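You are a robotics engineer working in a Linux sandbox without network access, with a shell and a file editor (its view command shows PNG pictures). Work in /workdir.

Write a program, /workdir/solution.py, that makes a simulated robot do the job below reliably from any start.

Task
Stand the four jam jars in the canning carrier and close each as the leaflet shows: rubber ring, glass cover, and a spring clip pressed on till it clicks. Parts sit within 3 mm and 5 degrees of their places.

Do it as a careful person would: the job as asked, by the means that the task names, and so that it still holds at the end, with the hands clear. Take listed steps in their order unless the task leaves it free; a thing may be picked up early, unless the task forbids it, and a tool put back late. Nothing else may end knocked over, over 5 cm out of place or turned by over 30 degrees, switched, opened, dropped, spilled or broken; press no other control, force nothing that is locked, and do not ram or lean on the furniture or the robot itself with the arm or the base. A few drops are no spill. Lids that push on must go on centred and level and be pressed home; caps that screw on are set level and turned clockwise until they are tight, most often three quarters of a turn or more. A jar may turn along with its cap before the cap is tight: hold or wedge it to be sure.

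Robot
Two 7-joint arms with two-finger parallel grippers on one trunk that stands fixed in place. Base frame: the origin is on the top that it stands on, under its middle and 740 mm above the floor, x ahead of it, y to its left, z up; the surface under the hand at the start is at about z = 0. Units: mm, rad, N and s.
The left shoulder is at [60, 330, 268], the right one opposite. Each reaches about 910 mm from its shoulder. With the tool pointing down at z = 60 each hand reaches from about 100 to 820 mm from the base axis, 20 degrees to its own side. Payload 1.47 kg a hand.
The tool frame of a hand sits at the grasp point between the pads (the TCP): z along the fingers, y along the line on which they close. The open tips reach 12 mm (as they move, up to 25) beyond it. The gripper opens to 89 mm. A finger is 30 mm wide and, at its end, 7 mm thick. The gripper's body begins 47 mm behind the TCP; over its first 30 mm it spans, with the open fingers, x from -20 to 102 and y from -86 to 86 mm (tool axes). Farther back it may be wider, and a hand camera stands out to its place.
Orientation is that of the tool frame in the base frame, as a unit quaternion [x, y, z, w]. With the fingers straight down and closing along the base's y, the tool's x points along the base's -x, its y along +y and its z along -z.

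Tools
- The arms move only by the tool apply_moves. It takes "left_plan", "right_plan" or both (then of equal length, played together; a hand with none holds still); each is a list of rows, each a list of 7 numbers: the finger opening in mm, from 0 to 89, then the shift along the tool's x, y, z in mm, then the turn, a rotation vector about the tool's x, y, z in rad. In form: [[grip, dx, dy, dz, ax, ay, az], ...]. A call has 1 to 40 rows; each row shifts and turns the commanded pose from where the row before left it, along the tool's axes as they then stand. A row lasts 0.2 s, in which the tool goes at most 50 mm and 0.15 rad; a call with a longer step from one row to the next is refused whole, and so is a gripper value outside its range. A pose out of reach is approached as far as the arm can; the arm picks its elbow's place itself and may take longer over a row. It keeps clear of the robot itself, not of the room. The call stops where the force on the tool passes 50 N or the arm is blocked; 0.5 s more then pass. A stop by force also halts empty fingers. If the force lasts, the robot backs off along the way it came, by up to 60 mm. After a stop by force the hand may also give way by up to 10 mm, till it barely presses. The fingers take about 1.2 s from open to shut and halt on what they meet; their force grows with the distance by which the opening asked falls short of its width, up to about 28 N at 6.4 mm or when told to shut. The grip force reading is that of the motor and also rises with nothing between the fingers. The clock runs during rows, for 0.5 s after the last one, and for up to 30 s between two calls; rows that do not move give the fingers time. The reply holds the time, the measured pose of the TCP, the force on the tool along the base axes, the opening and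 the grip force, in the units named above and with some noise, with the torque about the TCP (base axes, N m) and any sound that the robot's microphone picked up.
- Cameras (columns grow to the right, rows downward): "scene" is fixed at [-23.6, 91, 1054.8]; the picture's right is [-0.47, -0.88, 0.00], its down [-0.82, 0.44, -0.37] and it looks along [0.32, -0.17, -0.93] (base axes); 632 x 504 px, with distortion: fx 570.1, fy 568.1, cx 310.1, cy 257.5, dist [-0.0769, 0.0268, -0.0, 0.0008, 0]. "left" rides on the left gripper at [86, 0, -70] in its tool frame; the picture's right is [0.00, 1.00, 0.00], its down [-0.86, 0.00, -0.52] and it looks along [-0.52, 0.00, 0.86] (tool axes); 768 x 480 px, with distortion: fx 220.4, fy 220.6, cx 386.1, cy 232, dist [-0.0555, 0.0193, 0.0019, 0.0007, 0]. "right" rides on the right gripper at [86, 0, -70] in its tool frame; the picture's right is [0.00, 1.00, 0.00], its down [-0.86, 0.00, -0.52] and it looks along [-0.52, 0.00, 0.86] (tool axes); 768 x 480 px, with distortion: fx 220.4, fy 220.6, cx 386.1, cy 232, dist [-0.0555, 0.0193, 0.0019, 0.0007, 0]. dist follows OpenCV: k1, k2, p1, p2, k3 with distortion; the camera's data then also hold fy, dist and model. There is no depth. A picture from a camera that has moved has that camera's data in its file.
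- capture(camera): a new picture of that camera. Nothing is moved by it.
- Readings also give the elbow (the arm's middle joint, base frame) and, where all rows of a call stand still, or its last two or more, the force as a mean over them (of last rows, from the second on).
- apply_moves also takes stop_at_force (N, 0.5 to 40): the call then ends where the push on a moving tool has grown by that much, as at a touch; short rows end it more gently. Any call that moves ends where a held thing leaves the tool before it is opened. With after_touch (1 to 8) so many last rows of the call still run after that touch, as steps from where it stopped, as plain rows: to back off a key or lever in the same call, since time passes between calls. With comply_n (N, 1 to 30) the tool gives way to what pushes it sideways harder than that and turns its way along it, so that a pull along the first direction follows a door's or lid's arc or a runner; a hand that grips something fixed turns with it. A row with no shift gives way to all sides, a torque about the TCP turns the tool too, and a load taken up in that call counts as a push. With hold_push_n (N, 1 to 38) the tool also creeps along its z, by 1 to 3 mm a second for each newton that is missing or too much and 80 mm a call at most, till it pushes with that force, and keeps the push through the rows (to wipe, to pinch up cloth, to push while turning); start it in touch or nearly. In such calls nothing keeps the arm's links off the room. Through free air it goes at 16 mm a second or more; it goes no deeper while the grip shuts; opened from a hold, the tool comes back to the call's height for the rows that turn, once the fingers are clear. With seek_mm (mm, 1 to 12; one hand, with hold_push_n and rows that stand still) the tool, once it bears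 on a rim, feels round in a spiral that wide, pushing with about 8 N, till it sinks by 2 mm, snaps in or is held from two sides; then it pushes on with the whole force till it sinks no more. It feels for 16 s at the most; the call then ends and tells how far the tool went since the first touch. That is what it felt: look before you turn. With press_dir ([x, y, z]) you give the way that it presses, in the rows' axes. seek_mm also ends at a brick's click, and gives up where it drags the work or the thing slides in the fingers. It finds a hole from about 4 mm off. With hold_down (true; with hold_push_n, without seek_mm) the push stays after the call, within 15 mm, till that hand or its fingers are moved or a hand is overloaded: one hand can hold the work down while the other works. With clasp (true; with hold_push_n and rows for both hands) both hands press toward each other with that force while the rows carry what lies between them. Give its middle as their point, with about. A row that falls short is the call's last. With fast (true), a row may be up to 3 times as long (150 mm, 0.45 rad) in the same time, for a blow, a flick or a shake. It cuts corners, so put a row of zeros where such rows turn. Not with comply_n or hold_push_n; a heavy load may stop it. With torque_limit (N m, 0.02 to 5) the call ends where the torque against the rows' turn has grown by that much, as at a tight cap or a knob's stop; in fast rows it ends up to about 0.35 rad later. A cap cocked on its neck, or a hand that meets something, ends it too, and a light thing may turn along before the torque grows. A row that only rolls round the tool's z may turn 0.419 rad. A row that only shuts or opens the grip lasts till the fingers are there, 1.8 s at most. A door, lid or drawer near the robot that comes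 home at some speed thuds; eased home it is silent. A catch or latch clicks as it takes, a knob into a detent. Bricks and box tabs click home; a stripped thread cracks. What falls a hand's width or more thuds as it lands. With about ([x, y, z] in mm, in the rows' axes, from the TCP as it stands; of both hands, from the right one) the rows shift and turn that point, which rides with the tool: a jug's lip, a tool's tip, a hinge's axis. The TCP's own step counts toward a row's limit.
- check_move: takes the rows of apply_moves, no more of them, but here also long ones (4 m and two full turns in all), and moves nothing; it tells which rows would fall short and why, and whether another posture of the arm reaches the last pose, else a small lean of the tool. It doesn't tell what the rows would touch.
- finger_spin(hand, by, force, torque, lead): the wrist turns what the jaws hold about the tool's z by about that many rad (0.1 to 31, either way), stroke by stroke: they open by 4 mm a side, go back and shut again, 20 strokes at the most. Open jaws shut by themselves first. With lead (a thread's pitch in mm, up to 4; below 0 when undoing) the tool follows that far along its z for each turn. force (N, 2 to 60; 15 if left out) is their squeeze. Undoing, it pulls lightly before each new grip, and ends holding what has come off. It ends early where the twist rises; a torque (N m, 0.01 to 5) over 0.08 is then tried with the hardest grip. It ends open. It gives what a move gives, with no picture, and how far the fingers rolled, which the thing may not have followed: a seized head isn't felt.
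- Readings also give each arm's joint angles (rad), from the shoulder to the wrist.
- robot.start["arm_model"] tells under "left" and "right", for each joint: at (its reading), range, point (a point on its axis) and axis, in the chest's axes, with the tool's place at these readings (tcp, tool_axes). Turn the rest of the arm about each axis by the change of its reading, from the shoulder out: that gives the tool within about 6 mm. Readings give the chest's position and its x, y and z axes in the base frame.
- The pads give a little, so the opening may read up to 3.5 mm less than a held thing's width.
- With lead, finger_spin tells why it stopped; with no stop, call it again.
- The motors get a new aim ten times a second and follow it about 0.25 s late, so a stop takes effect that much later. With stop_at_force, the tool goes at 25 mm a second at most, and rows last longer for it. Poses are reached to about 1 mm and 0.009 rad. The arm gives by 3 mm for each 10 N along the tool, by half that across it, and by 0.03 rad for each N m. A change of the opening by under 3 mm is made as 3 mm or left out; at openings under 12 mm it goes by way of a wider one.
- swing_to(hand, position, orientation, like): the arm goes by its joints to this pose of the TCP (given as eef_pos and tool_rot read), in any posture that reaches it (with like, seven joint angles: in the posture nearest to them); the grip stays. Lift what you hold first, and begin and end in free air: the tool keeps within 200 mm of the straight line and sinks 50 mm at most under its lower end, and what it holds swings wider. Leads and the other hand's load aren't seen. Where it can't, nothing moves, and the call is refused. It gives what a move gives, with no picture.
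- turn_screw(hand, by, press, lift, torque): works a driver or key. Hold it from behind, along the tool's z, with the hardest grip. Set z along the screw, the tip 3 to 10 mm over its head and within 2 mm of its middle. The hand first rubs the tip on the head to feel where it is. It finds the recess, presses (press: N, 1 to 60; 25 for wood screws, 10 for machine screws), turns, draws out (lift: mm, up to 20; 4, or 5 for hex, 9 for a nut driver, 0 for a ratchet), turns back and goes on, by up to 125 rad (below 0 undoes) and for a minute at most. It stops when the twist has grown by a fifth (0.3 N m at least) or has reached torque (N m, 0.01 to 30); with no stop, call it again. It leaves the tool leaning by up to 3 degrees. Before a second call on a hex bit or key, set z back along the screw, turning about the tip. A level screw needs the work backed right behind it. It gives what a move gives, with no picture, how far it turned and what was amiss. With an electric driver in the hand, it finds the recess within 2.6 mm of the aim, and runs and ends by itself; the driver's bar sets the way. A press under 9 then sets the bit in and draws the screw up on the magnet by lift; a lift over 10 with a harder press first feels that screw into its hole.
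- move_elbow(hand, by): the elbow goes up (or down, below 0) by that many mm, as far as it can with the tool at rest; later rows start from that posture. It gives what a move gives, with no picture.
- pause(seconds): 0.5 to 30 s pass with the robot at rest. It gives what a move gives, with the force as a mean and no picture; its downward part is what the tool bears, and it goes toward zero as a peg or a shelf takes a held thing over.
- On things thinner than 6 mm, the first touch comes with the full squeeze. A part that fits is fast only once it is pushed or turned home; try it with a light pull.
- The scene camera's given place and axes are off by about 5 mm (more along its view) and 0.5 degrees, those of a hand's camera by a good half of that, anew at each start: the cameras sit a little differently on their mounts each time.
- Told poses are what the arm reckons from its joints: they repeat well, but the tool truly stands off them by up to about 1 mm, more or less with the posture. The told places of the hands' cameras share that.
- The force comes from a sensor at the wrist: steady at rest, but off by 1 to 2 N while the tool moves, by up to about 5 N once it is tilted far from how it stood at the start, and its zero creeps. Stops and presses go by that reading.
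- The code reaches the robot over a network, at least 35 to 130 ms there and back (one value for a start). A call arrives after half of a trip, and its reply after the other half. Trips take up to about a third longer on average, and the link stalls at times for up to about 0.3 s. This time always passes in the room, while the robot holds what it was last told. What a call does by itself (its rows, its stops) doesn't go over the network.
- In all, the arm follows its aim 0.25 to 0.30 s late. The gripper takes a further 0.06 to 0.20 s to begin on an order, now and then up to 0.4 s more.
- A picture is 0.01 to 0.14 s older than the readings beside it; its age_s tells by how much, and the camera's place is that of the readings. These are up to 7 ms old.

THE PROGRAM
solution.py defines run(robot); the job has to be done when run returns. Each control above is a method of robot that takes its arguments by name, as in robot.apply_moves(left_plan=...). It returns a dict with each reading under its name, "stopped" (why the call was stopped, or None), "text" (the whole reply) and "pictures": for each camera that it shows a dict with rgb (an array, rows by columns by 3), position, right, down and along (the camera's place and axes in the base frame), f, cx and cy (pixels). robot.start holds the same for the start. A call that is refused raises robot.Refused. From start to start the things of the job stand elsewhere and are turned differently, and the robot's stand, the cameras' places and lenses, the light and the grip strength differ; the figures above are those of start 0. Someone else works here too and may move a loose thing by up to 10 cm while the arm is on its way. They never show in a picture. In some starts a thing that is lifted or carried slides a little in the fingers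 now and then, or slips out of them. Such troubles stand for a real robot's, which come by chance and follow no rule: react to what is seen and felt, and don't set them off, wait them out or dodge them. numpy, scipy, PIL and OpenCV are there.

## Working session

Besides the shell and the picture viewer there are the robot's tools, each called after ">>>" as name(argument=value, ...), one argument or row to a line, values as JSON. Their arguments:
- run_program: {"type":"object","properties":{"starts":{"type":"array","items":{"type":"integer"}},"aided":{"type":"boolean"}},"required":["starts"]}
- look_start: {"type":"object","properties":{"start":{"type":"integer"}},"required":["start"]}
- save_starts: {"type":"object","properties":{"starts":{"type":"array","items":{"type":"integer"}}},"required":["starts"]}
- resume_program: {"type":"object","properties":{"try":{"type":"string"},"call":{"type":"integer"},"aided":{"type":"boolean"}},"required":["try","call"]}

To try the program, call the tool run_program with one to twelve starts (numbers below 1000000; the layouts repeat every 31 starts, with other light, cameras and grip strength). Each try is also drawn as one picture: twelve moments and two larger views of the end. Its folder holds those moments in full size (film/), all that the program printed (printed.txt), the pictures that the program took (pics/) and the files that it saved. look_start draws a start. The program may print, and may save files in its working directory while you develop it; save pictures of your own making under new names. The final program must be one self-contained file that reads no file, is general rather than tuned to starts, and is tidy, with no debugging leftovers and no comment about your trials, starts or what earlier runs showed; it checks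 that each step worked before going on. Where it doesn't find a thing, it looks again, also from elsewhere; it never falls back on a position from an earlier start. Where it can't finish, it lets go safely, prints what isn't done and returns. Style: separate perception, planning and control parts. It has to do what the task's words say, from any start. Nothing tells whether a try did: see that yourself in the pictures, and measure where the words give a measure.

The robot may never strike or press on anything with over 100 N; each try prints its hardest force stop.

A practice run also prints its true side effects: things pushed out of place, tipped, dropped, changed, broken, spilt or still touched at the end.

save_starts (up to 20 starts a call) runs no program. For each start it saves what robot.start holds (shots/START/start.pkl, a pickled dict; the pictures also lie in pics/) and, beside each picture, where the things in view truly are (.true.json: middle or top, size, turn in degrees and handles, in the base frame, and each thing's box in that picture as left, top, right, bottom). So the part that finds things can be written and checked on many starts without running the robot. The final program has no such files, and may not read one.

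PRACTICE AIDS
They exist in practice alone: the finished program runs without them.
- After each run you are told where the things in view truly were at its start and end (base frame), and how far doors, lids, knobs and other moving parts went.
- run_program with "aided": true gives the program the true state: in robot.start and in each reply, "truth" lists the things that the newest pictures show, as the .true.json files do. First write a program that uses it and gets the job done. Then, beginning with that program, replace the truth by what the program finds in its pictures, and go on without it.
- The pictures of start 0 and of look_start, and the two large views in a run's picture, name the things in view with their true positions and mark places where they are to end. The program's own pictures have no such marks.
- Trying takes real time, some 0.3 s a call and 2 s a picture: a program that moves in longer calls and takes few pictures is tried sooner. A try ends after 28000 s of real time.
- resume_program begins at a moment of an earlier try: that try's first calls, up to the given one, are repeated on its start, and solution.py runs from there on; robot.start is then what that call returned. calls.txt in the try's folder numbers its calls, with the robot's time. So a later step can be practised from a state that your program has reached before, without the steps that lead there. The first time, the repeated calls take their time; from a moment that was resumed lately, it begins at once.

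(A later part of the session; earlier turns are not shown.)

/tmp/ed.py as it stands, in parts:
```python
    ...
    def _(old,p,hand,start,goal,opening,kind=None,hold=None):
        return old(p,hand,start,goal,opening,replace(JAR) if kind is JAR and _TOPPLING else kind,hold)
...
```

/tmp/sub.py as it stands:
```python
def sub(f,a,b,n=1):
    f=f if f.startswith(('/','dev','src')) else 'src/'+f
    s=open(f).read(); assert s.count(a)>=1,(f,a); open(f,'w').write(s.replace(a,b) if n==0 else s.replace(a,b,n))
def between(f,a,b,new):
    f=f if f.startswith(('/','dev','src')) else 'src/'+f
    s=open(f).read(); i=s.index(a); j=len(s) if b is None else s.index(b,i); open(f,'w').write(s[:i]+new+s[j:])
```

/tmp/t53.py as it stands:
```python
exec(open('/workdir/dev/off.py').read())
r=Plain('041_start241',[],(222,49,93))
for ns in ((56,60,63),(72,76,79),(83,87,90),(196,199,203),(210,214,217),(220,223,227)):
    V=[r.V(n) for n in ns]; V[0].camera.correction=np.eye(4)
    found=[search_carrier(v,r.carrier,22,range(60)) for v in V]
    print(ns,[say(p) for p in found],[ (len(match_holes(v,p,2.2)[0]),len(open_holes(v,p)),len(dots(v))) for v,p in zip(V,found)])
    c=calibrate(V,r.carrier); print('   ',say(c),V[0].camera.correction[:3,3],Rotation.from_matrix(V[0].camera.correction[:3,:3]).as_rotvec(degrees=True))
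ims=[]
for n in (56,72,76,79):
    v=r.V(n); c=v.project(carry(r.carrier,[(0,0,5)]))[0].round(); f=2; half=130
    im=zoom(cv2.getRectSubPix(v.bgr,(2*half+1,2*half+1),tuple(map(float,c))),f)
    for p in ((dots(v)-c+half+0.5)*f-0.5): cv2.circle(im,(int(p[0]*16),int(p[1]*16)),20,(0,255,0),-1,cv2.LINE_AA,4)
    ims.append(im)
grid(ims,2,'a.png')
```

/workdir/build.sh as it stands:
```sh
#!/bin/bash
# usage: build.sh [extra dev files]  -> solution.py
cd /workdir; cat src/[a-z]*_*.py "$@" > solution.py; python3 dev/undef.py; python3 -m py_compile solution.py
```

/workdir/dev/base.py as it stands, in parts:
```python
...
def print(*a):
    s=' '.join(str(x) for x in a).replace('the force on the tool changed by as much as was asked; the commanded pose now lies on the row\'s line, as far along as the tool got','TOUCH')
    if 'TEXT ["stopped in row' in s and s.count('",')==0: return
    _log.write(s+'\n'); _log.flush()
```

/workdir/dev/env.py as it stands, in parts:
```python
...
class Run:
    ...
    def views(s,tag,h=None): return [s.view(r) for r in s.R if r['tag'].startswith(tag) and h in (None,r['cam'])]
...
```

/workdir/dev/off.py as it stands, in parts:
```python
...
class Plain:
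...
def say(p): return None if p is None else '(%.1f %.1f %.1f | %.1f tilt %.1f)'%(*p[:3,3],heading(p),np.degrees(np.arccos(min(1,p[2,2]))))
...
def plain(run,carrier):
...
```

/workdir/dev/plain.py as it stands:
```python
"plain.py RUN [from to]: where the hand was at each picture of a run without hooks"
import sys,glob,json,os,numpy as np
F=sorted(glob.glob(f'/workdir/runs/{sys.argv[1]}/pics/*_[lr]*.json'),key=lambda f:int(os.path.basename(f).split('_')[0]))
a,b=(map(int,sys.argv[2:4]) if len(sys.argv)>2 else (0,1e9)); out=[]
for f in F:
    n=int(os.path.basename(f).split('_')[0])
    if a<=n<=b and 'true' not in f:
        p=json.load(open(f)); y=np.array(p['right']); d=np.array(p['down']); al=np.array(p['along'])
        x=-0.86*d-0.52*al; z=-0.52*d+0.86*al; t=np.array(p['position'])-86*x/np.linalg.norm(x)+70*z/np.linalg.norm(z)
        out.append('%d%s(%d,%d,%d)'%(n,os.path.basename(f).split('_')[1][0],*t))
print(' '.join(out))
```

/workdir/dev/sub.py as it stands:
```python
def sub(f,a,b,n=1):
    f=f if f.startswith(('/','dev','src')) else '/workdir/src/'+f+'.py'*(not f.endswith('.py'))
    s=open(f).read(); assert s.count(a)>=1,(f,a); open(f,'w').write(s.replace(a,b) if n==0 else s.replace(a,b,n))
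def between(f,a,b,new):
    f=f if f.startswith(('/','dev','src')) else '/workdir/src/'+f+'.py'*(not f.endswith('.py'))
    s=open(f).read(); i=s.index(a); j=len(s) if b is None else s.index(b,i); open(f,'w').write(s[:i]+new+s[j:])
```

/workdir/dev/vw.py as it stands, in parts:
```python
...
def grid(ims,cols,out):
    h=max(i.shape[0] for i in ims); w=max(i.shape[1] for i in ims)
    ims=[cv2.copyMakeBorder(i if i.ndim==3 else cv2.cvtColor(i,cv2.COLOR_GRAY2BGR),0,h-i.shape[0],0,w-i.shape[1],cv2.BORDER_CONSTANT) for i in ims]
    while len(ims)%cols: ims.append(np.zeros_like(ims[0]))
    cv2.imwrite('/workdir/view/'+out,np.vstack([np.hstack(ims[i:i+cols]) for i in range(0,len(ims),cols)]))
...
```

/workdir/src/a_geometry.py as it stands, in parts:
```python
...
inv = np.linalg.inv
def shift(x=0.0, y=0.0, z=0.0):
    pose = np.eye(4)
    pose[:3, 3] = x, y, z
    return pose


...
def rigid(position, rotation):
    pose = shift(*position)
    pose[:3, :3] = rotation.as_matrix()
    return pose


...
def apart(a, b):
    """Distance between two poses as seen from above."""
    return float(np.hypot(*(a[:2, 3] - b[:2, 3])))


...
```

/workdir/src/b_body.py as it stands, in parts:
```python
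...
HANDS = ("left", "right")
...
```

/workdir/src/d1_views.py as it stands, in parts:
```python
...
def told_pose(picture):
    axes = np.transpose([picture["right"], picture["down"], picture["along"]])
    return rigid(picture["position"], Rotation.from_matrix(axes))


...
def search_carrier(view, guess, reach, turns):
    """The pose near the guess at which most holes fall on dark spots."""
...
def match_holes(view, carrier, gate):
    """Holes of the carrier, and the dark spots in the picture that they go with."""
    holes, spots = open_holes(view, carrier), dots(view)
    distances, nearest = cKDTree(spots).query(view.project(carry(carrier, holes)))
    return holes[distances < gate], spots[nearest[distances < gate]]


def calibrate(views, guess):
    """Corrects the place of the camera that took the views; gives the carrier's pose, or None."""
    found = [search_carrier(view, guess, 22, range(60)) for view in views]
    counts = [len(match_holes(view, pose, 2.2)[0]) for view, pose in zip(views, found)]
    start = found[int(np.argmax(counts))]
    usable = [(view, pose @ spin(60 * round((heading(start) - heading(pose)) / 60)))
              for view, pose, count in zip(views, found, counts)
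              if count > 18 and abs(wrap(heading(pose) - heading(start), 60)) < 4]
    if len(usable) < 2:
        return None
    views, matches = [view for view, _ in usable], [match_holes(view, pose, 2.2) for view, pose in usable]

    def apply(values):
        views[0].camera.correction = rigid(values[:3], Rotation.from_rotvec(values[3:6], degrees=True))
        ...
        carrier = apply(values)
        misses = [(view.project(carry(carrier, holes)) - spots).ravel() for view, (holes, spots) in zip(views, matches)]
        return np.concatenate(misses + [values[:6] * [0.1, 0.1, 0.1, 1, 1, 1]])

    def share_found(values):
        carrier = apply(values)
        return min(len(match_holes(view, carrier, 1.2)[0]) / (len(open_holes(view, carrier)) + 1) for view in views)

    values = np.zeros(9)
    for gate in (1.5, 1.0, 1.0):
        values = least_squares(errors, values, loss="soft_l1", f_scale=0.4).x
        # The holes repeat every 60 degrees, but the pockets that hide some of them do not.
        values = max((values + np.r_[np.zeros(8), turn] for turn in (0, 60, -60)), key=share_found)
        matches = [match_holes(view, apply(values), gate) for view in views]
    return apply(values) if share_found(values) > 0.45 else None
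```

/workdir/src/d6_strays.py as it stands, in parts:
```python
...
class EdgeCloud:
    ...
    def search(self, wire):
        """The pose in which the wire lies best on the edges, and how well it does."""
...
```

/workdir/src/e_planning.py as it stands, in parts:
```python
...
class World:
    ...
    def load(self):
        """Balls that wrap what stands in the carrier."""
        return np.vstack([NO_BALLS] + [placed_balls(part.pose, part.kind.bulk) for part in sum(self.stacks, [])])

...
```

```bash
cd /workdir; cat > /tmp/e4.py <<'EOF'
exec(open('/workdir/dev/sub.py').read())
sub('d1_views','''    found = [search_carrier(view, guess, 22, range(60)) for view in views]
    counts = [len(match_holes(view, pose, 2.2)[0]) for view, pose in zip(views, found)]
    start = found[int(np.argmax(counts))]
''','''    def search(depth):
        views[0].camera.correction = shift(z=depth)
        found = [search_carrier(view, guess, 22, range(60)) for view in views]
        return found, [len(match_holes(view, pose, 2.2)[0]) for view, pose in zip(views, found)]

    if len(views) < 2:
        return None
    # The camera's place is least sure along its view, where an error makes the pattern seem larger or smaller.
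    depth = max(range(-20, 21, 5), key=lambda depth: sum(search(depth)[1]))
    found, counts = search(depth)
    start = found[int(np.argmax(counts))]
''')
sub('d1_views','''    values = np.zeros(9)
    for gate''','''    values = np.r_[0, 0, depth, np.zeros(6)]
    for gate''')
EOF
python3 /tmp/e4.py; ./build.sh; cat dev/ends.py; python3 /tmp/t53.py; python3 dev/ends.py 041 230:177,-25,79 231:275,-151,-148 232:436,31,169 233:513,-192,47 234:360,-159,-91 235:266,-162,-179 236:416,-176,-23 237:271,-209,5 238:271,-4,-18 239:165,-156,169 240:167,156,92; cat runs/041_start2*/printed.txt
```

```text
"ends.py RUNNO start:x,y,yaw ... : the last close views of the carrier, seen from above, handles left and right"
import sys,glob,json,os
sys.path.insert(0,'/workdir/dev')
from vw import *
ims=[]
for a in sys.argv[2:]:
    n,c=a.split(':'); x,y,yaw=map(float,c.split(','))
    F=sorted(glob.glob(f'/workdir/runs/{sys.argv[1]}_start{n}/pics/*_[lr]*.png'),key=lambda f:int(os.path.basename(f).split('_')[0]))[-4:]
    for f in (F[1],F[3]):
        p=json.load(open(f[:-3]+'json')); p['rgb']=cv2.imread(f)[...,::-1]
        im=Cam(p).ortho((x,y),88,100,0.5,yaw); cv2.putText(im,n,(4,20),0,0.7,(0,255,255),2); ims.append(im)
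grid(ims,4,'a.png')
(56, 60, 63) ['(219.0 52.0 0.0 | 93.0 tilt 0.0)', '(225.0 53.0 0.0 | 152.0 tilt 0.0)', '(224.0 47.0 0.0 | 93.0 tilt 0.0)'] [(69, 77, 1229), (63, 77, 1212), (62, 75, 1301)]
    (222.1 49.7 0.0 | 92.4 tilt 0.0) [-1.8   1.24  5.42] [-0.04  0.08  0.1 ]
(72, 76, 79) ['(225.0 51.0 0.0 | 152.0 tilt 0.0)', '(226.0 46.0 0.0 | 93.0 tilt 0.0)', '(221.0 47.0 0.0 | 93.0 tilt 0.0)'] [(17, 76, 1318), (16, 76, 1156), (15, 76, 1357)]
    (223.1 48.4 0.0 | 92.1 tilt 0.0) [ 1.4  -1.5  11.66] [-0.09 -0.29  0.03]
(83, 87, 90) ['(224.0 31.0 0.0 | 93.0 tilt 0.0)', '(218.0 29.0 0.0 | 96.0 tilt 0.0)', '(214.0 34.0 0.0 | 100.0 tilt 0.0)'] [(16, 74, 1136), (13, 75, 1222), (14, 76, 1171)]
    (223.2 48.5 0.0 | 92.2 tilt 0.0) [ 1.02 -1.99 11.56] [-0.26 -0.15 -0.12]
(196, 199, 203) ['(219.0 52.0 0.0 | 152.0 tilt 0.0)', '(225.0 53.0 0.0 | 93.0 tilt 0.0)', '(225.0 47.0 0.0 | 152.0 tilt 0.0)'] [(64, 76, 1206), (77, 77, 1189), (62, 77, 1344)]
    (222.2 49.9 0.0 | 92.6 tilt 0.0) [-1.78  1.31  5.53] [-0.01  0.15 -0.07]
(210, 214, 217) ['(225.0 51.0 0.0 | 152.0 tilt 0.0)', '(226.0 47.0 0.0 | 93.0 tilt 0.0)', '(221.0 47.0 0.0 | 93.0 tilt 0.0)'] [(16, 76, 1333), (17, 76, 1175), (16, 76, 1372)]
    (223.2 48.5 0.0 | 92.2 tilt 0.0) [ 1.12 -1.7  11.66] [-0.14 -0.15 -0.12]
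(220, 223, 227) ['(225.0 46.0 0.0 | 93.0 tilt 0.0)', '(229.0 36.0 0.0 | 95.0 tilt 0.0)', '(210.0 46.0 0.0 | 150.0 tilt 0.0)'] [(11, 76, 1104), (15, 74, 1208), (17, 75, 1172)]
    (223.1 48.5 0.0 | 92.1 tilt 0.0) [ 1.47 -1.2  11.65] [-0.03 -0.27 -0.03]
Not done, because the carrier was not found. Not in place: 4 of the jars, 4 of the rings, 4 of the covers, 4 of the clips.
```

View /workdir/view/a.png

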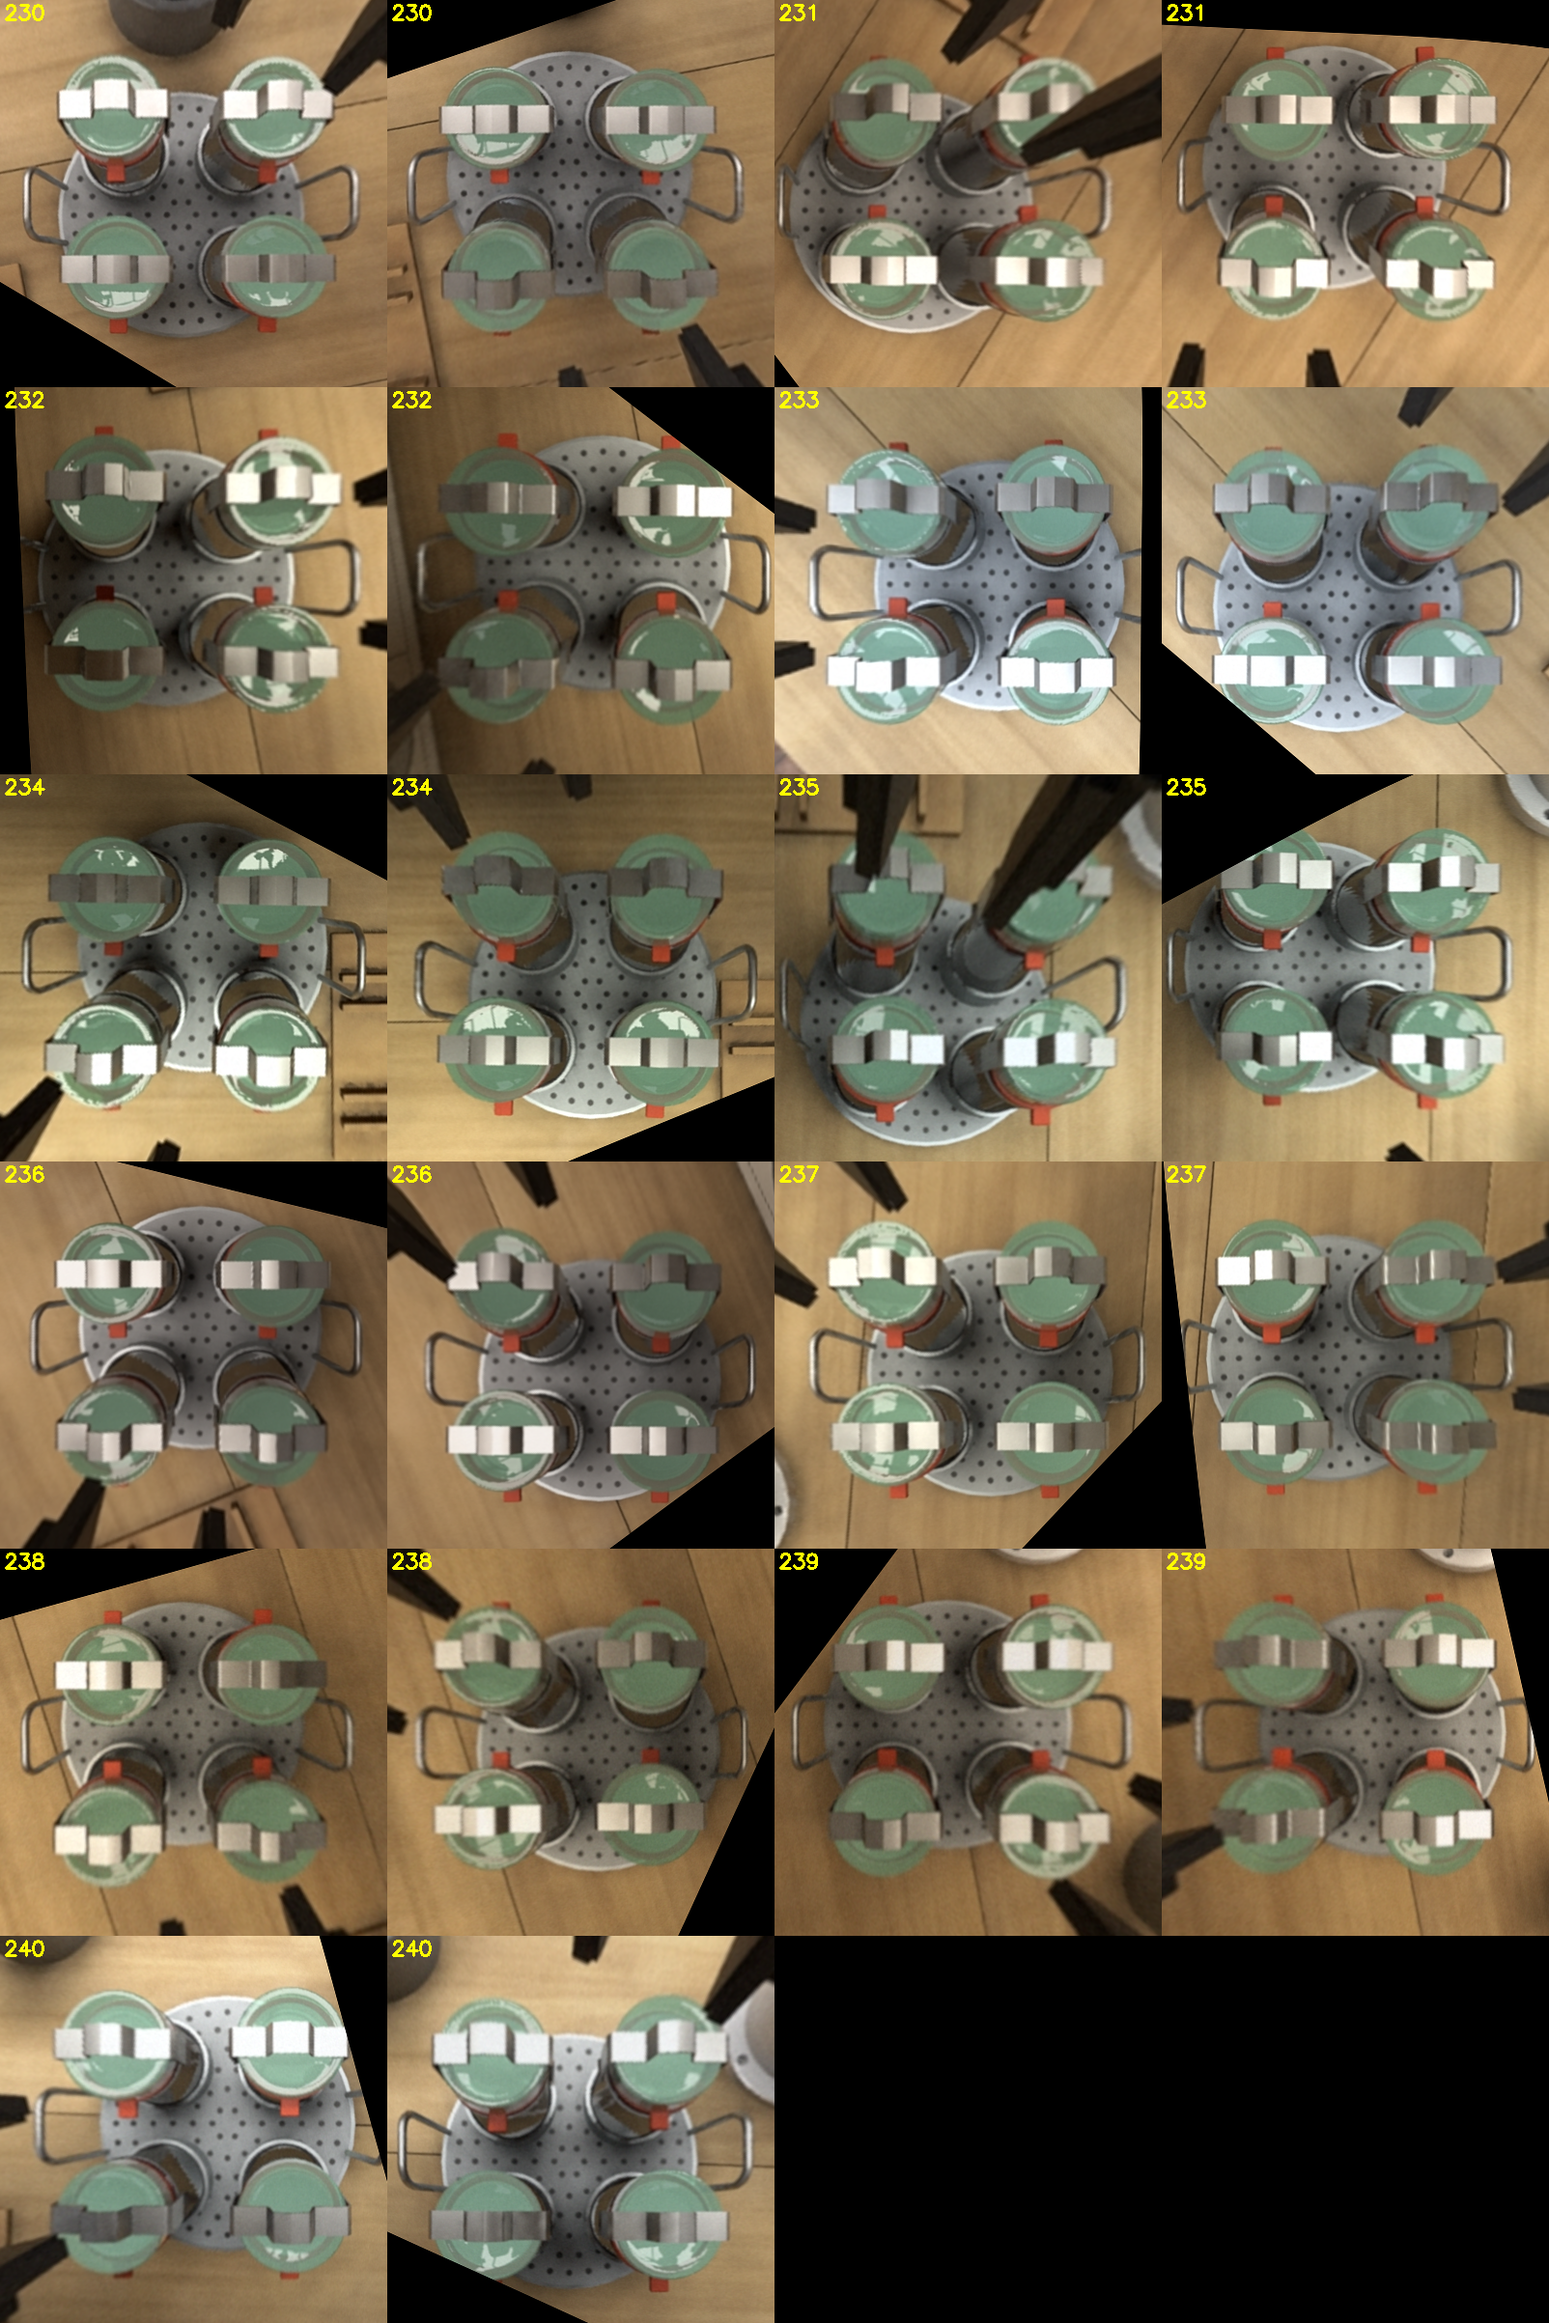

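```bash
cd /workdir; cat > /tmp/t55.py <<'EOF'
exec(open('/workdir/dev/off.py').read())
import sys
C={230:(177,-25,79),231:(275,-152,-148),232:(436,31,169),233:(513,-192,46),234:(360,-159,-91),235:(266,-163,-179),236:(416,-176,-23),237:(271,-209,5),238:(271,-4,-18),239:(165,-156,169),240:(167,156,92),241:(222,49,93)}
dice=np.random.default_rng(int(sys.argv[1]))
for st in list(C)[int(sys.argv[1])::2]:
    r=Plain(f'041_start{st}',[],C[st]); N=sorted(k for k in r.F if isinstance(k,int))
    T={n:told_pose(json.load(open(r.F[n][:-3]+'json')))@inv(r.cam['left' if 'left' in r.F[n] else 'right'].mount) for n in N[:26]}
    for h in HANDS:
        ns=[n for n in N[:26] if h in r.F[n] and abs(T[n][2,3]-160)<3][:3]
        V=[r.V(n) for n in ns]; t=time.process_time(); guess=shift(*dice.normal(0,4,2))@shift(*C[st][:2])
        c=calibrate(V,guess); c0=V[0].camera.correction.copy(); line=f'{st} {h} {len(V)} {say(c)} {c0[:3,3].round(1)} cpu {time.process_time()-t:.1f} |'
        told=[v.told@c0 for v in V]
        for k in range(3):
            e=rigid(np.r_[dice.choice([-7,7],2),dice.choice([-16,-8,8,16])],Rotation.from_rotvec(dice.normal(0,0.6,3),degrees=True))
            for v,q in zip(V,told): v.told=q@inv(e)
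            c2=calibrate(V,guess); line+=' FAIL' if c2 is None else ' %.1f/%.1f'%(np.linalg.norm(V[0].camera.correction[:3,3]-e[:3,3]),apart(c,c2))
        print(line,flush=True)
EOF
(python3 /tmp/t55.py 0 > /tmp/o1.txt 2>&1 &  python3 /tmp/t55.py 1 > /tmp/o2.txt 2>&1; wait); cat /tmp/o1.txt /tmp/o2.txt
```

```text
230 left 3 (177.2 -26.1 0.0 | 79.2 tilt 0.0) [ 0.7 -2.7 -3.9] cpu 2.1 | 0.2/0.0 0.1/0.0 0.1/0.0
230 right 3 (178.3 -26.0 0.0 | 79.4 tilt 0.0) [ 1.7 -2.4 -5.6] cpu 1.8 | 0.7/0.1 0.4/0.0 0.3/0.1
232 left 3 (435.8 31.5 0.0 | -11.5 tilt 0.0) [-2.5 -2.3  7.5] cpu 1.8 | 0.2/0.0 0.9/0.0 0.5/0.0
232 right 3 (435.0 30.4 0.0 | -11.5 tilt 0.0) [ 1.7  3.2 -4. ] cpu 2.0 | 0.1/0.0 0.2/0.0 0.5/0.0
234 left 3 (358.8 -158.5 0.0 | 88.4 tilt 0.0) [ 1.  -2.2  0.7] cpu 1.8 | 0.3/0.0 0.5/0.0 0.9/0.0
234 right 3 (359.6 -159.2 0.0 | 88.7 tilt 0.0) [ 1.5  1.1 -2.2] cpu 1.8 | 0.4/0.0 0.2/0.0 0.5/0.0
236 left 3 (416.3 -175.7 0.0 | -23.0 tilt 0.0) [ 0.3  0.3 10.6] cpu 1.8 | 0.2/0.0 0.2/0.0 0.1/0.0
236 right 3 (416.1 -176.5 0.0 | -23.1 tilt 0.0) [ 1.4  1.7 -3.6] cpu 1.7 | 0.0/0.0 0.1/0.0 0.4/0.0
238 left 3 (270.8 -3.4 0.0 | -18.0 tilt 0.0) [ 1.8 -0.2 -0.3] cpu 1.3 | 0.3/0.0 0.1/0.0 0.2/0.0
238 right 3 (270.1 -4.5 0.0 | -17.9 tilt 0.0) [ 1.5 -3.4 -6.1] cpu 1.3 | 0.3/0.0 0.0/0.0 0.2/0.0
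240 left 3 (167.8 156.0 0.0 | 92.3 tilt 0.0) [-0.8  1.7 -2.4] cpu 1.7 | 1.1/3.2 0.0/0.1 1.0/2.8
240 right 3 (167.7 156.9 0.0 | 92.2 tilt 0.0) [-0.3  0.7  9.5] cpu 1.2 | 0.3/0.0 1.1/0.0 0.2/0.0
231 left 3 (274.0 -151.7 0.0 | 32.1 tilt 0.0) [0.2 0.9 4.5] cpu 2.2 | 0.4/0.0 0.1/0.0 0.4/0.0
231 right 3 (275.1 -152.1 0.0 | 31.7 tilt 0.0) [-0.8  1.1 -2.9] cpu 2.1 | 0.0/0.0 0.5/0.5 1.0/1.3
233 left 3 (512.8 -193.5 0.0 | 46.2 tilt 0.0) [-1.3 -1.  -4.2] cpu 2.0 | 0.7/0.9 0.0/0.1 0.0/0.0
233 right 3 (514.9 -192.5 0.0 | 46.5 tilt 0.0) [-0.2 -1.   3.8] cpu 1.3 | 0.6/0.0 0.3/0.0 0.1/0.0
235 left 3 (265.5 -161.9 0.0 | 1.1 tilt 0.0) [ 2.5 -1.7 -0.7] cpu 1.3 | 0.7/0.0 0.3/0.0 0.4/0.0
235 right 3 (265.2 -162.5 0.0 | 1.2 tilt 0.0) [-0.4  0.1  4.2] cpu 1.3 | 0.3/0.5 0.2/0.3 0.0/0.1
237 left 3 (271.9 -208.1 0.0 | 5.4 tilt 0.0) [-1.   0.2 -1.4] cpu 1.3 | 0.7/0.0 0.4/0.0 1.1/0.0
237 right 3 (271.6 -208.1 0.0 | 5.4 tilt 0.0) [-0.9  0.  -3.8] cpu 1.4 | 0.1/0.2 0.5/0.9 0.5/1.1
239 left 3 (164.3 -157.2 0.0 | -10.9 tilt 0.0) [ 0.3 -1.1  0.1] cpu 1.3 | 0.2/0.0 0.2/0.0 0.3/0.0
239 right 3 (165.5 -154.8 0.0 | -10.7 tilt 0.0) [ 2.   1.7 -2.1] cpu 1.6 | 0.2/0.5 0.7/2.1 0.2/0.6
241 left 3 (223.1 48.4 0.0 | 92.1 tilt 0.0) [ 1.4 -1.5 11.7] cpu 1.2 | 0.5/0.0 0.2/0.0 0.2/0.0
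241 right 3 (222.1 49.7 0.0 | 92.4 tilt 0.0) [-1.8  1.2  5.4] cpu 2.0 | 0.4/0.0 0.2/0.0 0.6/0.0
```

```bash
cd /workdir; head -c 600 runs/041_start231/calls.txt; echo; for s in 230 231 232 233 234 235 236 237 238 239 240; do echo "$s surveys: $(python3 dev/plain.py 041_start$s | grep -o '[0-9]*l(3[3-4][0-9],\(29\|30\)[0-9],3[23][0-9])' | tr '\n' ' ')"; done; grep -i -h -o "stop.*\|heard.*\|left the.*" runs/041_start2*/calls.txt | sed 's/[0-9.]\+/N/g' | sort | uniq -c | sort -rn | head
```

```text
1 4.6 s swing_to
2 5.6 s apply_moves
3 6.6 s apply_moves
4 7.6 s swing_to
5 8.6 s apply_moves
6 8.7 s capture
7 11.0 s swing_to
8 12.8 s apply_moves
9 12.8 s capture
10 14.8 s swing_to
11 15.8 s apply_moves
12 15.9 s capture
13 17.8 s swing_to
14 18.8 s apply_moves
15 18.9 s capture
16 21.0 s swing_to
17 22.0 s apply_moves
18 22.1 s capture
19 23.7 s swing_to
20 24.7 s apply_moves
21 24.8 s capture
22 26.6 s swing_to
23 27.6 s apply_moves
24 28.6 s apply_moves
25 33.4 s swing_to
26 34.4 s apply_moves
27 34.4 s capture
28 35.9 s swing_to
29 36.9 s apply_moves
30 37.0 s capture
31 39.0 s swing_t
230 surveys: 18l(339,299,331) 338l(339,299,331) 400l(339,299,331) 465l(339,299,331) 
231 surveys: 18l(339,300,330) 
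232 surveys: 18l(339,300,331) 
233 surveys: 18l(340,299,331) 1006l(340,298,330) 
234 surveys: 18l(339,299,331) 301l(339,300,330) 742l(339,300,330) 900l(339,300,331) 1204l(339,299,331) 
235 surveys: 18l(340,300,331) 558l(340,300,331) 
236 surveys: 18l(340,300,330) 256l(340,300,330) 
237 surveys: 18l(340,299,330) 
238 surveys: 19l(340,299,331) 
239 surveys: 20l(339,299,330) 139l(339,299,331) 354l(339,299,330) 
240 surveys: 20l(340,299,331) 518l(339,299,330) 575l(340,299,331) 1023l(340,299,331) 
```

```bash
cd /workdir; cat > /tmp/t56.py <<'EOF'
exec(open('/workdir/dev/off.py').read())
C={231:(275,-152,-148),237:(271,-209,5),239:(165,-156,169),240:(167,156,92)}
dice=np.random.default_rng(1)
_ls=least_squares
def least_squares(f,x,**k):
    r=_ls(f,x,**k); LOG.append((len(r.fun)//2,r.nfev,r.status,round(r.cost,1),round(float(np.sqrt(np.mean(r.fun**2))),2))); return r
for st,h in ((240,'left'),(239,'right'),(231,'right')):
    r=Plain(f'041_start{st}',[],C[st]); N=sorted(k for k in r.F if isinstance(k,int))
    T={n:told_pose(json.load(open(r.F[n][:-3]+'json')))@inv(r.cam['left' if 'left' in r.F[n] else 'right'].mount) for n in N[:26]}
    ns=[n for n in N[:26] if h in r.F[n] and abs(T[n][2,3]-160)<3][:3]; print([say(T[n]) for n in ns])
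    V=[r.V(n) for n in ns]; guess=shift(*C[st][:2]); LOG=[]
    c=calibrate(V,guess); c0=V[0].camera.correction.copy(); print(st,say(c),c0[:3,3],Rotation.from_matrix(c0[:3,:3]).as_rotvec(degrees=True),LOG)
    told=[v.told@c0 for v in V]
    for k in range(6):
        e=rigid(np.r_[dice.choice([-7,7],2),dice.choice([-16,-8,8,16])],Rotation.from_rotvec(dice.normal(0,0.6,3),degrees=True))
        for v,q in zip(V,told): v.told=q@inv(e)
        LOG=[]; c2=calibrate(V,guess); d=inv(e)@V[0].camera.correction
        print('   ',e[:3,3],Rotation.from_matrix(e[:3,:3]).as_rotvec(degrees=True),say(c2),d[:3,3],Rotation.from_matrix(d[:3,:3]).as_rotvec(degrees=True),LOG)
EOF
python3 /tmp/t56.py
```

```text
['(201.3 19.4 161.7 | 41.8 tilt 179.7)', '(210.5 87.0 162.1 | -58.0 tilt 179.9)', '(276.1 66.0 161.1 | -158.0 tilt 179.7)']
240 (167.8 156.0 0.0 | 92.3 tilt 0.0) [-0.81  1.66 -2.44] [0.04 0.03 0.07] [(130, 12, 2, np.float64(10.0), 0.37), (186, 4, 2, np.float64(4.5), 0.17), (185, 3, 2, np.float64(4.1), 0.16)]
    [-7.  7. 16.] [ 0.2  -0.78  0.54] (166.4 155.1 0.0 | 93.0 tilt 0.0) [-0.55 -0.   -0.  ] [-0.    0.38 -0.63] [(123, 24, 3, np.float64(10.4), 0.39), (186, 4, 2, np.float64(5.4), 0.2), (185, 3, 2, np.float64(5.0), 0.19)]
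    [ 7.  7. -8.] [-0.32  0.35  0.22] (167.8 156.0 0.0 | 92.3 tilt 0.0) [-0.01  0.01  0.01] [ 0.    0.01 -0.01] [(129, 15, 2, np.float64(12.7), 0.44), (186, 4, 2, np.float64(5.1), 0.19), (185, 3, 2, np.float64(4.7), 0.18)]
    [-7. -7. 16.] [ 0.33 -0.44 -0.1 ] (167.8 156.0 0.0 | 92.3 tilt 0.0) [-0.01 -0.   -0.01] [-0.  0. -0.] [(129, 20, 2, np.float64(11.3), 0.4), (186, 4, 2, np.float64(5.4), 0.2), (185, 3, 2, np.float64(5.0), 0.19)]
    [ 7. -7. -8.] [ 0.36  0.02 -0.18] (168.1 156.2 0.0 | 92.1 tilt 0.0) [ 0.12 -0.   -0.  ] [-0.   -0.09  0.15] [(130, 14, 2, np.float64(11.1), 0.4), (186, 4, 2, np.float64(5.0), 0.18), (185, 3, 2, np.float64(4.6), 0.18)]
    [ 7. -7.  8.] [ 0.   -0.17  0.78] (166.5 155.1 0.0 | 93.0 tilt 0.0) [-0.54  0.02  0.01] [ 0.    0.38 -0.62] [(132, 20, 2, np.float64(13.3), 0.46), (186, 4, 2, np.float64(5.0), 0.18), (185, 3, 2, np.float64(4.6), 0.18)]
    [-7. -7. 16.] [-1.63 -1.13 -0.1 ] (167.7 155.9 0.0 | 92.3 tilt 0.0) [-0.06  0.03  0.01] [ 0.01  0.03 -0.05] [(113, 17, 2, np.float64(11.5), 0.46), (186, 5, 2, np.float64(6.1), 0.22), (185, 3, 2, np.float64(5.7), 0.22)]
['(269.2 -60.7 159.7 | 159.6 tilt 179.7)', '(205.2 -84.0 160.1 | 59.8 tilt 179.8)', '(193.4 -16.5 159.9 | -40.5 tilt 179.8)']
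239 (165.5 -154.8 0.0 | -10.7 tilt 0.0) [ 2.02  1.73 -2.09] [ 0.13 -0.03 -0.16] [(156, 11, 2, np.float64(17.9), 0.46), (191, 4, 2, np.float64(7.9), 0.25), (184, 4, 2, np.float64(5.1), 0.19)]
    [ 7. -7.  8.] [ 0.13  1.27 -0.67] (163.8 -153.8 0.0 | -11.6 tilt 0.0) [0.64 0.07 0.02] [ 0.01 -0.45  0.74] [(147, 28, 2, np.float64(16.9), 0.47), (191, 4, 2, np.float64(8.7), 0.26), (184, 4, 2, np.float64(5.8), 0.2)]
    [-7. -7. 16.] [1.23 0.39 0.4 ] (166.1 -155.1 0.0 | -10.4 tilt 0.0) [-0.21 -0.03 -0.02] [-0.01  0.16 -0.27] [(149, 21, 2, np.float64(18.5), 0.49), (191, 4, 2, np.float64(9.1), 0.27), (184, 4, 2, np.float64(6.3), 0.22)]
    [ 7.  7. 16.] [ 0.1   0.07 -0.74] (164.5 -154.3 0.0 | -11.2 tilt 0.0) [0.35 0.03 0.01] [ 0.   -0.25  0.41] [(154, 16, 2, np.float64(16.5), 0.43), (191, 4, 2, np.float64(8.8), 0.27), (184, 4, 2, np.float64(6.0), 0.21)]
    [-7. -7.  8.] [-0.04 -0.57 -0.06] (166.0 -155.1 0.0 | -10.4 tilt 0.0) [-0.22 -0.   -0.01] [ 0.    0.15 -0.25] [(151, 15, 2, np.float64(16.9), 0.47), (191, 8, 3, np.float64(8.5), 0.26), (184, 4, 2, np.float64(5.6), 0.2)]
    [ 7.  7. 16.] [-0.3   0.36  0.53] (166.5 -155.4 0.0 | -10.2 tilt 0.0) [-0.38 -0.03 -0.01] [-0.    0.28 -0.46] [(143, 22, 2, np.float64(13.9), 0.39), (191, 6, 2, np.float64(8.8), 0.27), (184, 4, 2, np.float64(5.9), 0.21)]
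    [ 7.  7. 16.] [-0.49  0.44 -0.3 ] (164.8 -154.4 0.0 | -11.1 tilt 0.0) [0.26 0.04 0.01] [ 0.01 -0.18  0.29] [(153, 17, 3, np.float64(16.9), 0.44), (191, 4, 2, np.float64(8.8), 0.27), (184, 5, 2, np.float64(6.0), 0.21)]
['(350.5 -153.5 159.6 | 138.7 tilt 179.8)', '(282.6 -151.6 159.6 | 38.6 tilt 180.0)', '(295.5 -85.3 159.4 | -61.1 tilt 179.8)']
231 (275.1 -152.1 0.0 | 31.7 tilt 0.0) [-0.78  1.13 -2.92] [-0.08 -0.   -0.16] [(227, 13, 2, np.float64(6.2), 0.18), (228, 5, 2, np.float64(6.7), 0.19), (225, 6, 2, np.float64(5.6), 0.17)]
    [ -7.  -7. -16.] [ 0.55 -0.01 -0.75] (274.8 -151.8 0.0 | 31.3 tilt 0.0) [ 0.34 -0.05 -0.02] [-0.01 -0.25  0.42] [(227, 15, 2, np.float64(7.3), 0.21), (228, 5, 2, np.float64(7.7), 0.21), (225, 6, 2, np.float64(6.6), 0.19)]
    [ 7.  7. -8.] [ 0.03  0.16 -0.59] (274.9 -151.8 0.0 | 31.3 tilt 0.0) [ 0.27 -0.05 -0.01] [-0.01 -0.2   0.35] [(228, 17, 2, np.float64(7.2), 0.2), (228, 3, 2, np.float64(7.2), 0.2), (225, 8, 3, np.float64(6.2), 0.18)]
    [-7.  7. 16.] [-0.28  0.14  0.46] (275.3 -152.5 0.0 | 32.2 tilt 0.0) [-0.28  0.01  0.  ] [-0.    0.23 -0.4 ] [(228, 20, 2, np.float64(7.2), 0.2), (228, 4, 2, np.float64(7.5), 0.21), (225, 4, 2, np.float64(6.4), 0.19)]
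    [-7.  7. 16.] [ 0.15  0.73 -0.18] (274.9 -151.9 0.0 | 31.4 tilt 0.0) [ 0.3  -0.08 -0.03] [-0.02 -0.18  0.26] [(227, 18, 2, np.float64(7.6), 0.21), (228, 3, 2, np.float64(7.6), 0.21), (225, 4, 2, np.float64(6.5), 0.19)]
    [ 7. -7.  8.] [ 0.15  0.54 -0.21] (275.0 -152.0 0.0 | 31.5 tilt 0.0) [ 0.2  -0.02 -0.01] [-0.01 -0.13  0.2 ] [(228, 16, 2, np.float64(7.2), 0.2), (228, 3, 2, np.float64(7.2), 0.2), (225, 4, 2, np.float64(6.2), 0.18)]
    [ 7.  7. 16.] [-0.07 -0.27  0.47] (275.4 -152.6 0.0 | 32.4 tilt 0.0) [-0.52 -0.01 -0.  ] [-0.01  0.36 -0.59] [(229, 21, 2, np.float64(7.5), 0.21), (228, 3, 2, np.float64(7.3), 0.21), (225, 5, 2, np.float64(6.3), 0.19)]
```

```bash
cd /workdir; cat > dev/trouble.py <<'EOF'
"trouble.py RUN... : the hand's places before and after each fresh survey of a run without hooks"
import sys,subprocess,re
for run in sys.argv[1:]:
    L=subprocess.run(['python3','/workdir/dev/plain.py',run],capture_output=True,text=True).stdout.split()
    z=[int(s.split(',')[2][:-1]) for s in L]; high=[325<v<335 for v in z]
    for i in range(20,len(L)):
        if high[i] and not high[i-1]:
            j=i
            while j<len(L) and high[j]: j+=1
            print(run[-3:],' '.join(L[i-7:i]),f'[{j-i} survey]',' '.join(L[j:j+4]))
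EOF
python3 dev/trouble.py 041_start2{30,33,34,35,36,39,40}
```

```text
230 218l(158,386,170) 220l(156,387,108) 222l(155,387,65) 225l(155,387,171) 230l(142,23,175) 232l(132,18,107) 318l(158,386,170) [12 survey] 373l(132,-24,191) 377l(211,1,191) 380l(183,37,191) 383l(135,54,191)
230 364r(411,-190,329) 367r(361,-60,329) 373l(132,-24,191) 377l(211,1,191) 380l(183,37,191) 383l(135,54,191) 386l(102,15,191) [12 survey] 436l(152,382,170) 438l(151,384,108) 442l(353,449,195) 445l(307,471,196)
230 425r(411,-189,329) 428r(361,-60,329) 436l(152,382,170) 438l(151,384,108) 442l(353,449,195) 445l(307,471,196) 448l(311,522,196) [12 survey] 498r(222,313,168) 500r(224,313,102) 502r(224,313,63) 505r(224,312,168)
233 942r(751,-194,87) 946r(273,47,87) 956r(274,48,89) 962r(269,39,91) 964r(269,39,43) 966r(269,39,25) 969r(268,38,90) [12 survey] 1019r(290,126,90) 1021r(291,127,44) 1023r(291,127,25) 1026r(291,127,90)
234 219r(171,256,168) 223r(399,-203,173) 225r(400,-203,102) 251r(401,-203,172) 256r(286,-380,95) 258r(286,-382,51) 260r(286,-382,39) [12 survey] 313l(198,-319,96) 315l(197,-320,52) 317l(197,-320,40) 320l(197,-320,95)
234 671r(167,180,101) 675r(159,165,128) 677r(158,164,68) 679r(158,163,53) 682r(158,164,129) 685r(401,-202,191) 688r(397,-203,156) [12 survey] 754r(367,-203,189) 757r(326,-130,189) 760r(278,-93,190) 763r(282,-144,189)
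234 856l(510,-197,88) 860l(444,120,89) 872l(444,117,88) 876l(444,103,92) 878l(442,103,45) 880l(442,103,26) 883l(442,103,91) [12 survey] 932r(247,33,90) 934r(248,32,43) 936r(248,32,24) 939r(248,32,90)
234 1139r(291,113,25) 1142r(291,113,90) 1148r(476,-325,103) 1157r(475,-323,104) 1161r(459,-314,127) 1163r(459,-314,68) 1165r(458,-315,53) [12 survey] 1216r(434,-358,90) 1218r(434,-359,43) 1220r(434,-359,25) 1223r(435,-359,90)
235 326l(241,-352,50) 328l(241,-352,38) 331l(240,-353,92) 335l(223,-160,150) 338l(224,-159,116) 534l(240,-353,93) 544l(240,-352,91) [12 survey] 592l(220,-162,191) 596l(298,-131,190) 603r(437,-654,133) 606r(438,-603,133)
236 200l(408,30,170) 203l(360,-199,175) 205l(360,-198,102) 229l(360,-198,173) 234l(340,292,169) 236l(341,292,104) 238l(341,292,64) [12 survey] 290r(526,-514,133) 293r(510,-466,133) 296r(550,-434,133) 300r(326,-631,133)
239 95r(544,-727,156) 99r(365,-755,133) 102r(377,-705,133) 106r(429,-701,133) 116l(355,-181,170) 118l(355,-183,104) 120l(355,-183,65) [12 survey] 174r(163,-630,133) 177r(187,-585,133) 180r(238,-593,133) 184r(364,-754,133)
239 296l(199,-207,103) 322l(198,-207,174) 326l(213,106,169) 328l(212,105,104) 332l(203,46,195) 336l(221,94,195) 339l(273,93,196) [12 survey] 388r(446,-823,156) 391r(458,-773,155) 394r(508,-767,156) 397r(226,-879,156)
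240 436r(253,203,149) 438r(253,201,113) 468r(254,201,147) 472r(332,-53,91) 475r(331,-53,48) 477r(332,-53,36) 480r(331,-54,91) [12 survey] 529l(265,48,85) 531l(264,46,40) 533l(264,46,30) 536l(263,47,86)
240 533l(264,46,30) 536l(263,47,86) 539l(520,-72,85) 549l(520,-71,83) 554l(509,-135,81) 556l(508,-135,35) 558l(508,-135,26) [12 survey] 608r(505,-134,79) 610r(506,-134,33) 612r(506,-134,24) 615r(505,-134,79)
240 955r(355,91,128) 958r(209,202,190) 960r(210,202,155) 1000l(95,-80,89) 1002l(94,-82,42) 1004l(94,-81,24) 1007l(94,-82,89) [12 survey] 1056r(461,331,90) 1058r(462,331,43) 1060r(463,331,25) 1063r(462,331,89)
```

```bash
cd /workdir; cat > dev/show.py <<'EOF'
"show.py RUN n n n ... : pictures of a run side by side"
import sys,glob
sys.path.insert(0,'/workdir/dev')
from vw import *
ims=[]
for a in sys.argv[2:]:
    run,n=(sys.argv[1],a) if ':' not in a else (sys.argv[1]+'_start'+a.split(':')[0],a.split(':')[1])
    f=glob.glob(f'/workdir/runs/{run}/pics/{int(n):03d}_[lr]*.png')[0]; im=cv2.imread(f)[:400,134:634].copy(); cv2.putText(im,a,(4,20),0,0.7,(0,255,255),2); ims.append(im)
grid(ims,3,'a.png')
EOF
python3 dev/show.py 041_start230 222 225 230 232 318 436 438 442 498; sed -n 232,320p runs/041_start230/calls.txt | awk '{printf "%s ", $2}'
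```

```text
302.2 302.9 303.7 304.4 305.2 306.0 306.7 307.5 308.2 309.0 309.8 310.5 311.3 312.1 312.8 313.6 314.3 315.1 315.8 316.6 317.4 318.1 318.9 319.6 320.4 321.2 321.9 322.7 323.4 324.2 325.0 325.7 326.5 327.2 328.0 328.8 329.5 330.3 331.0 331.8 332.5 333.3 334.1 334.8 335.6 336.3 337.1 337.9 338.6 339.4 341.1 342.8 344.4 345.3 345.3 349.6 352.6 353.5 355.1 356.8 358.2 360.4 362.3 363.3 363.3 364.9 365.9 365.9 367.9 368.9 368.9 370.8 371.8 371.8 373.9 374.8 374.9 377.2 378.1 378.2 380.0 381.0 382.3 387.1 388.0 388.1 390.2 391.9 392.0 
```

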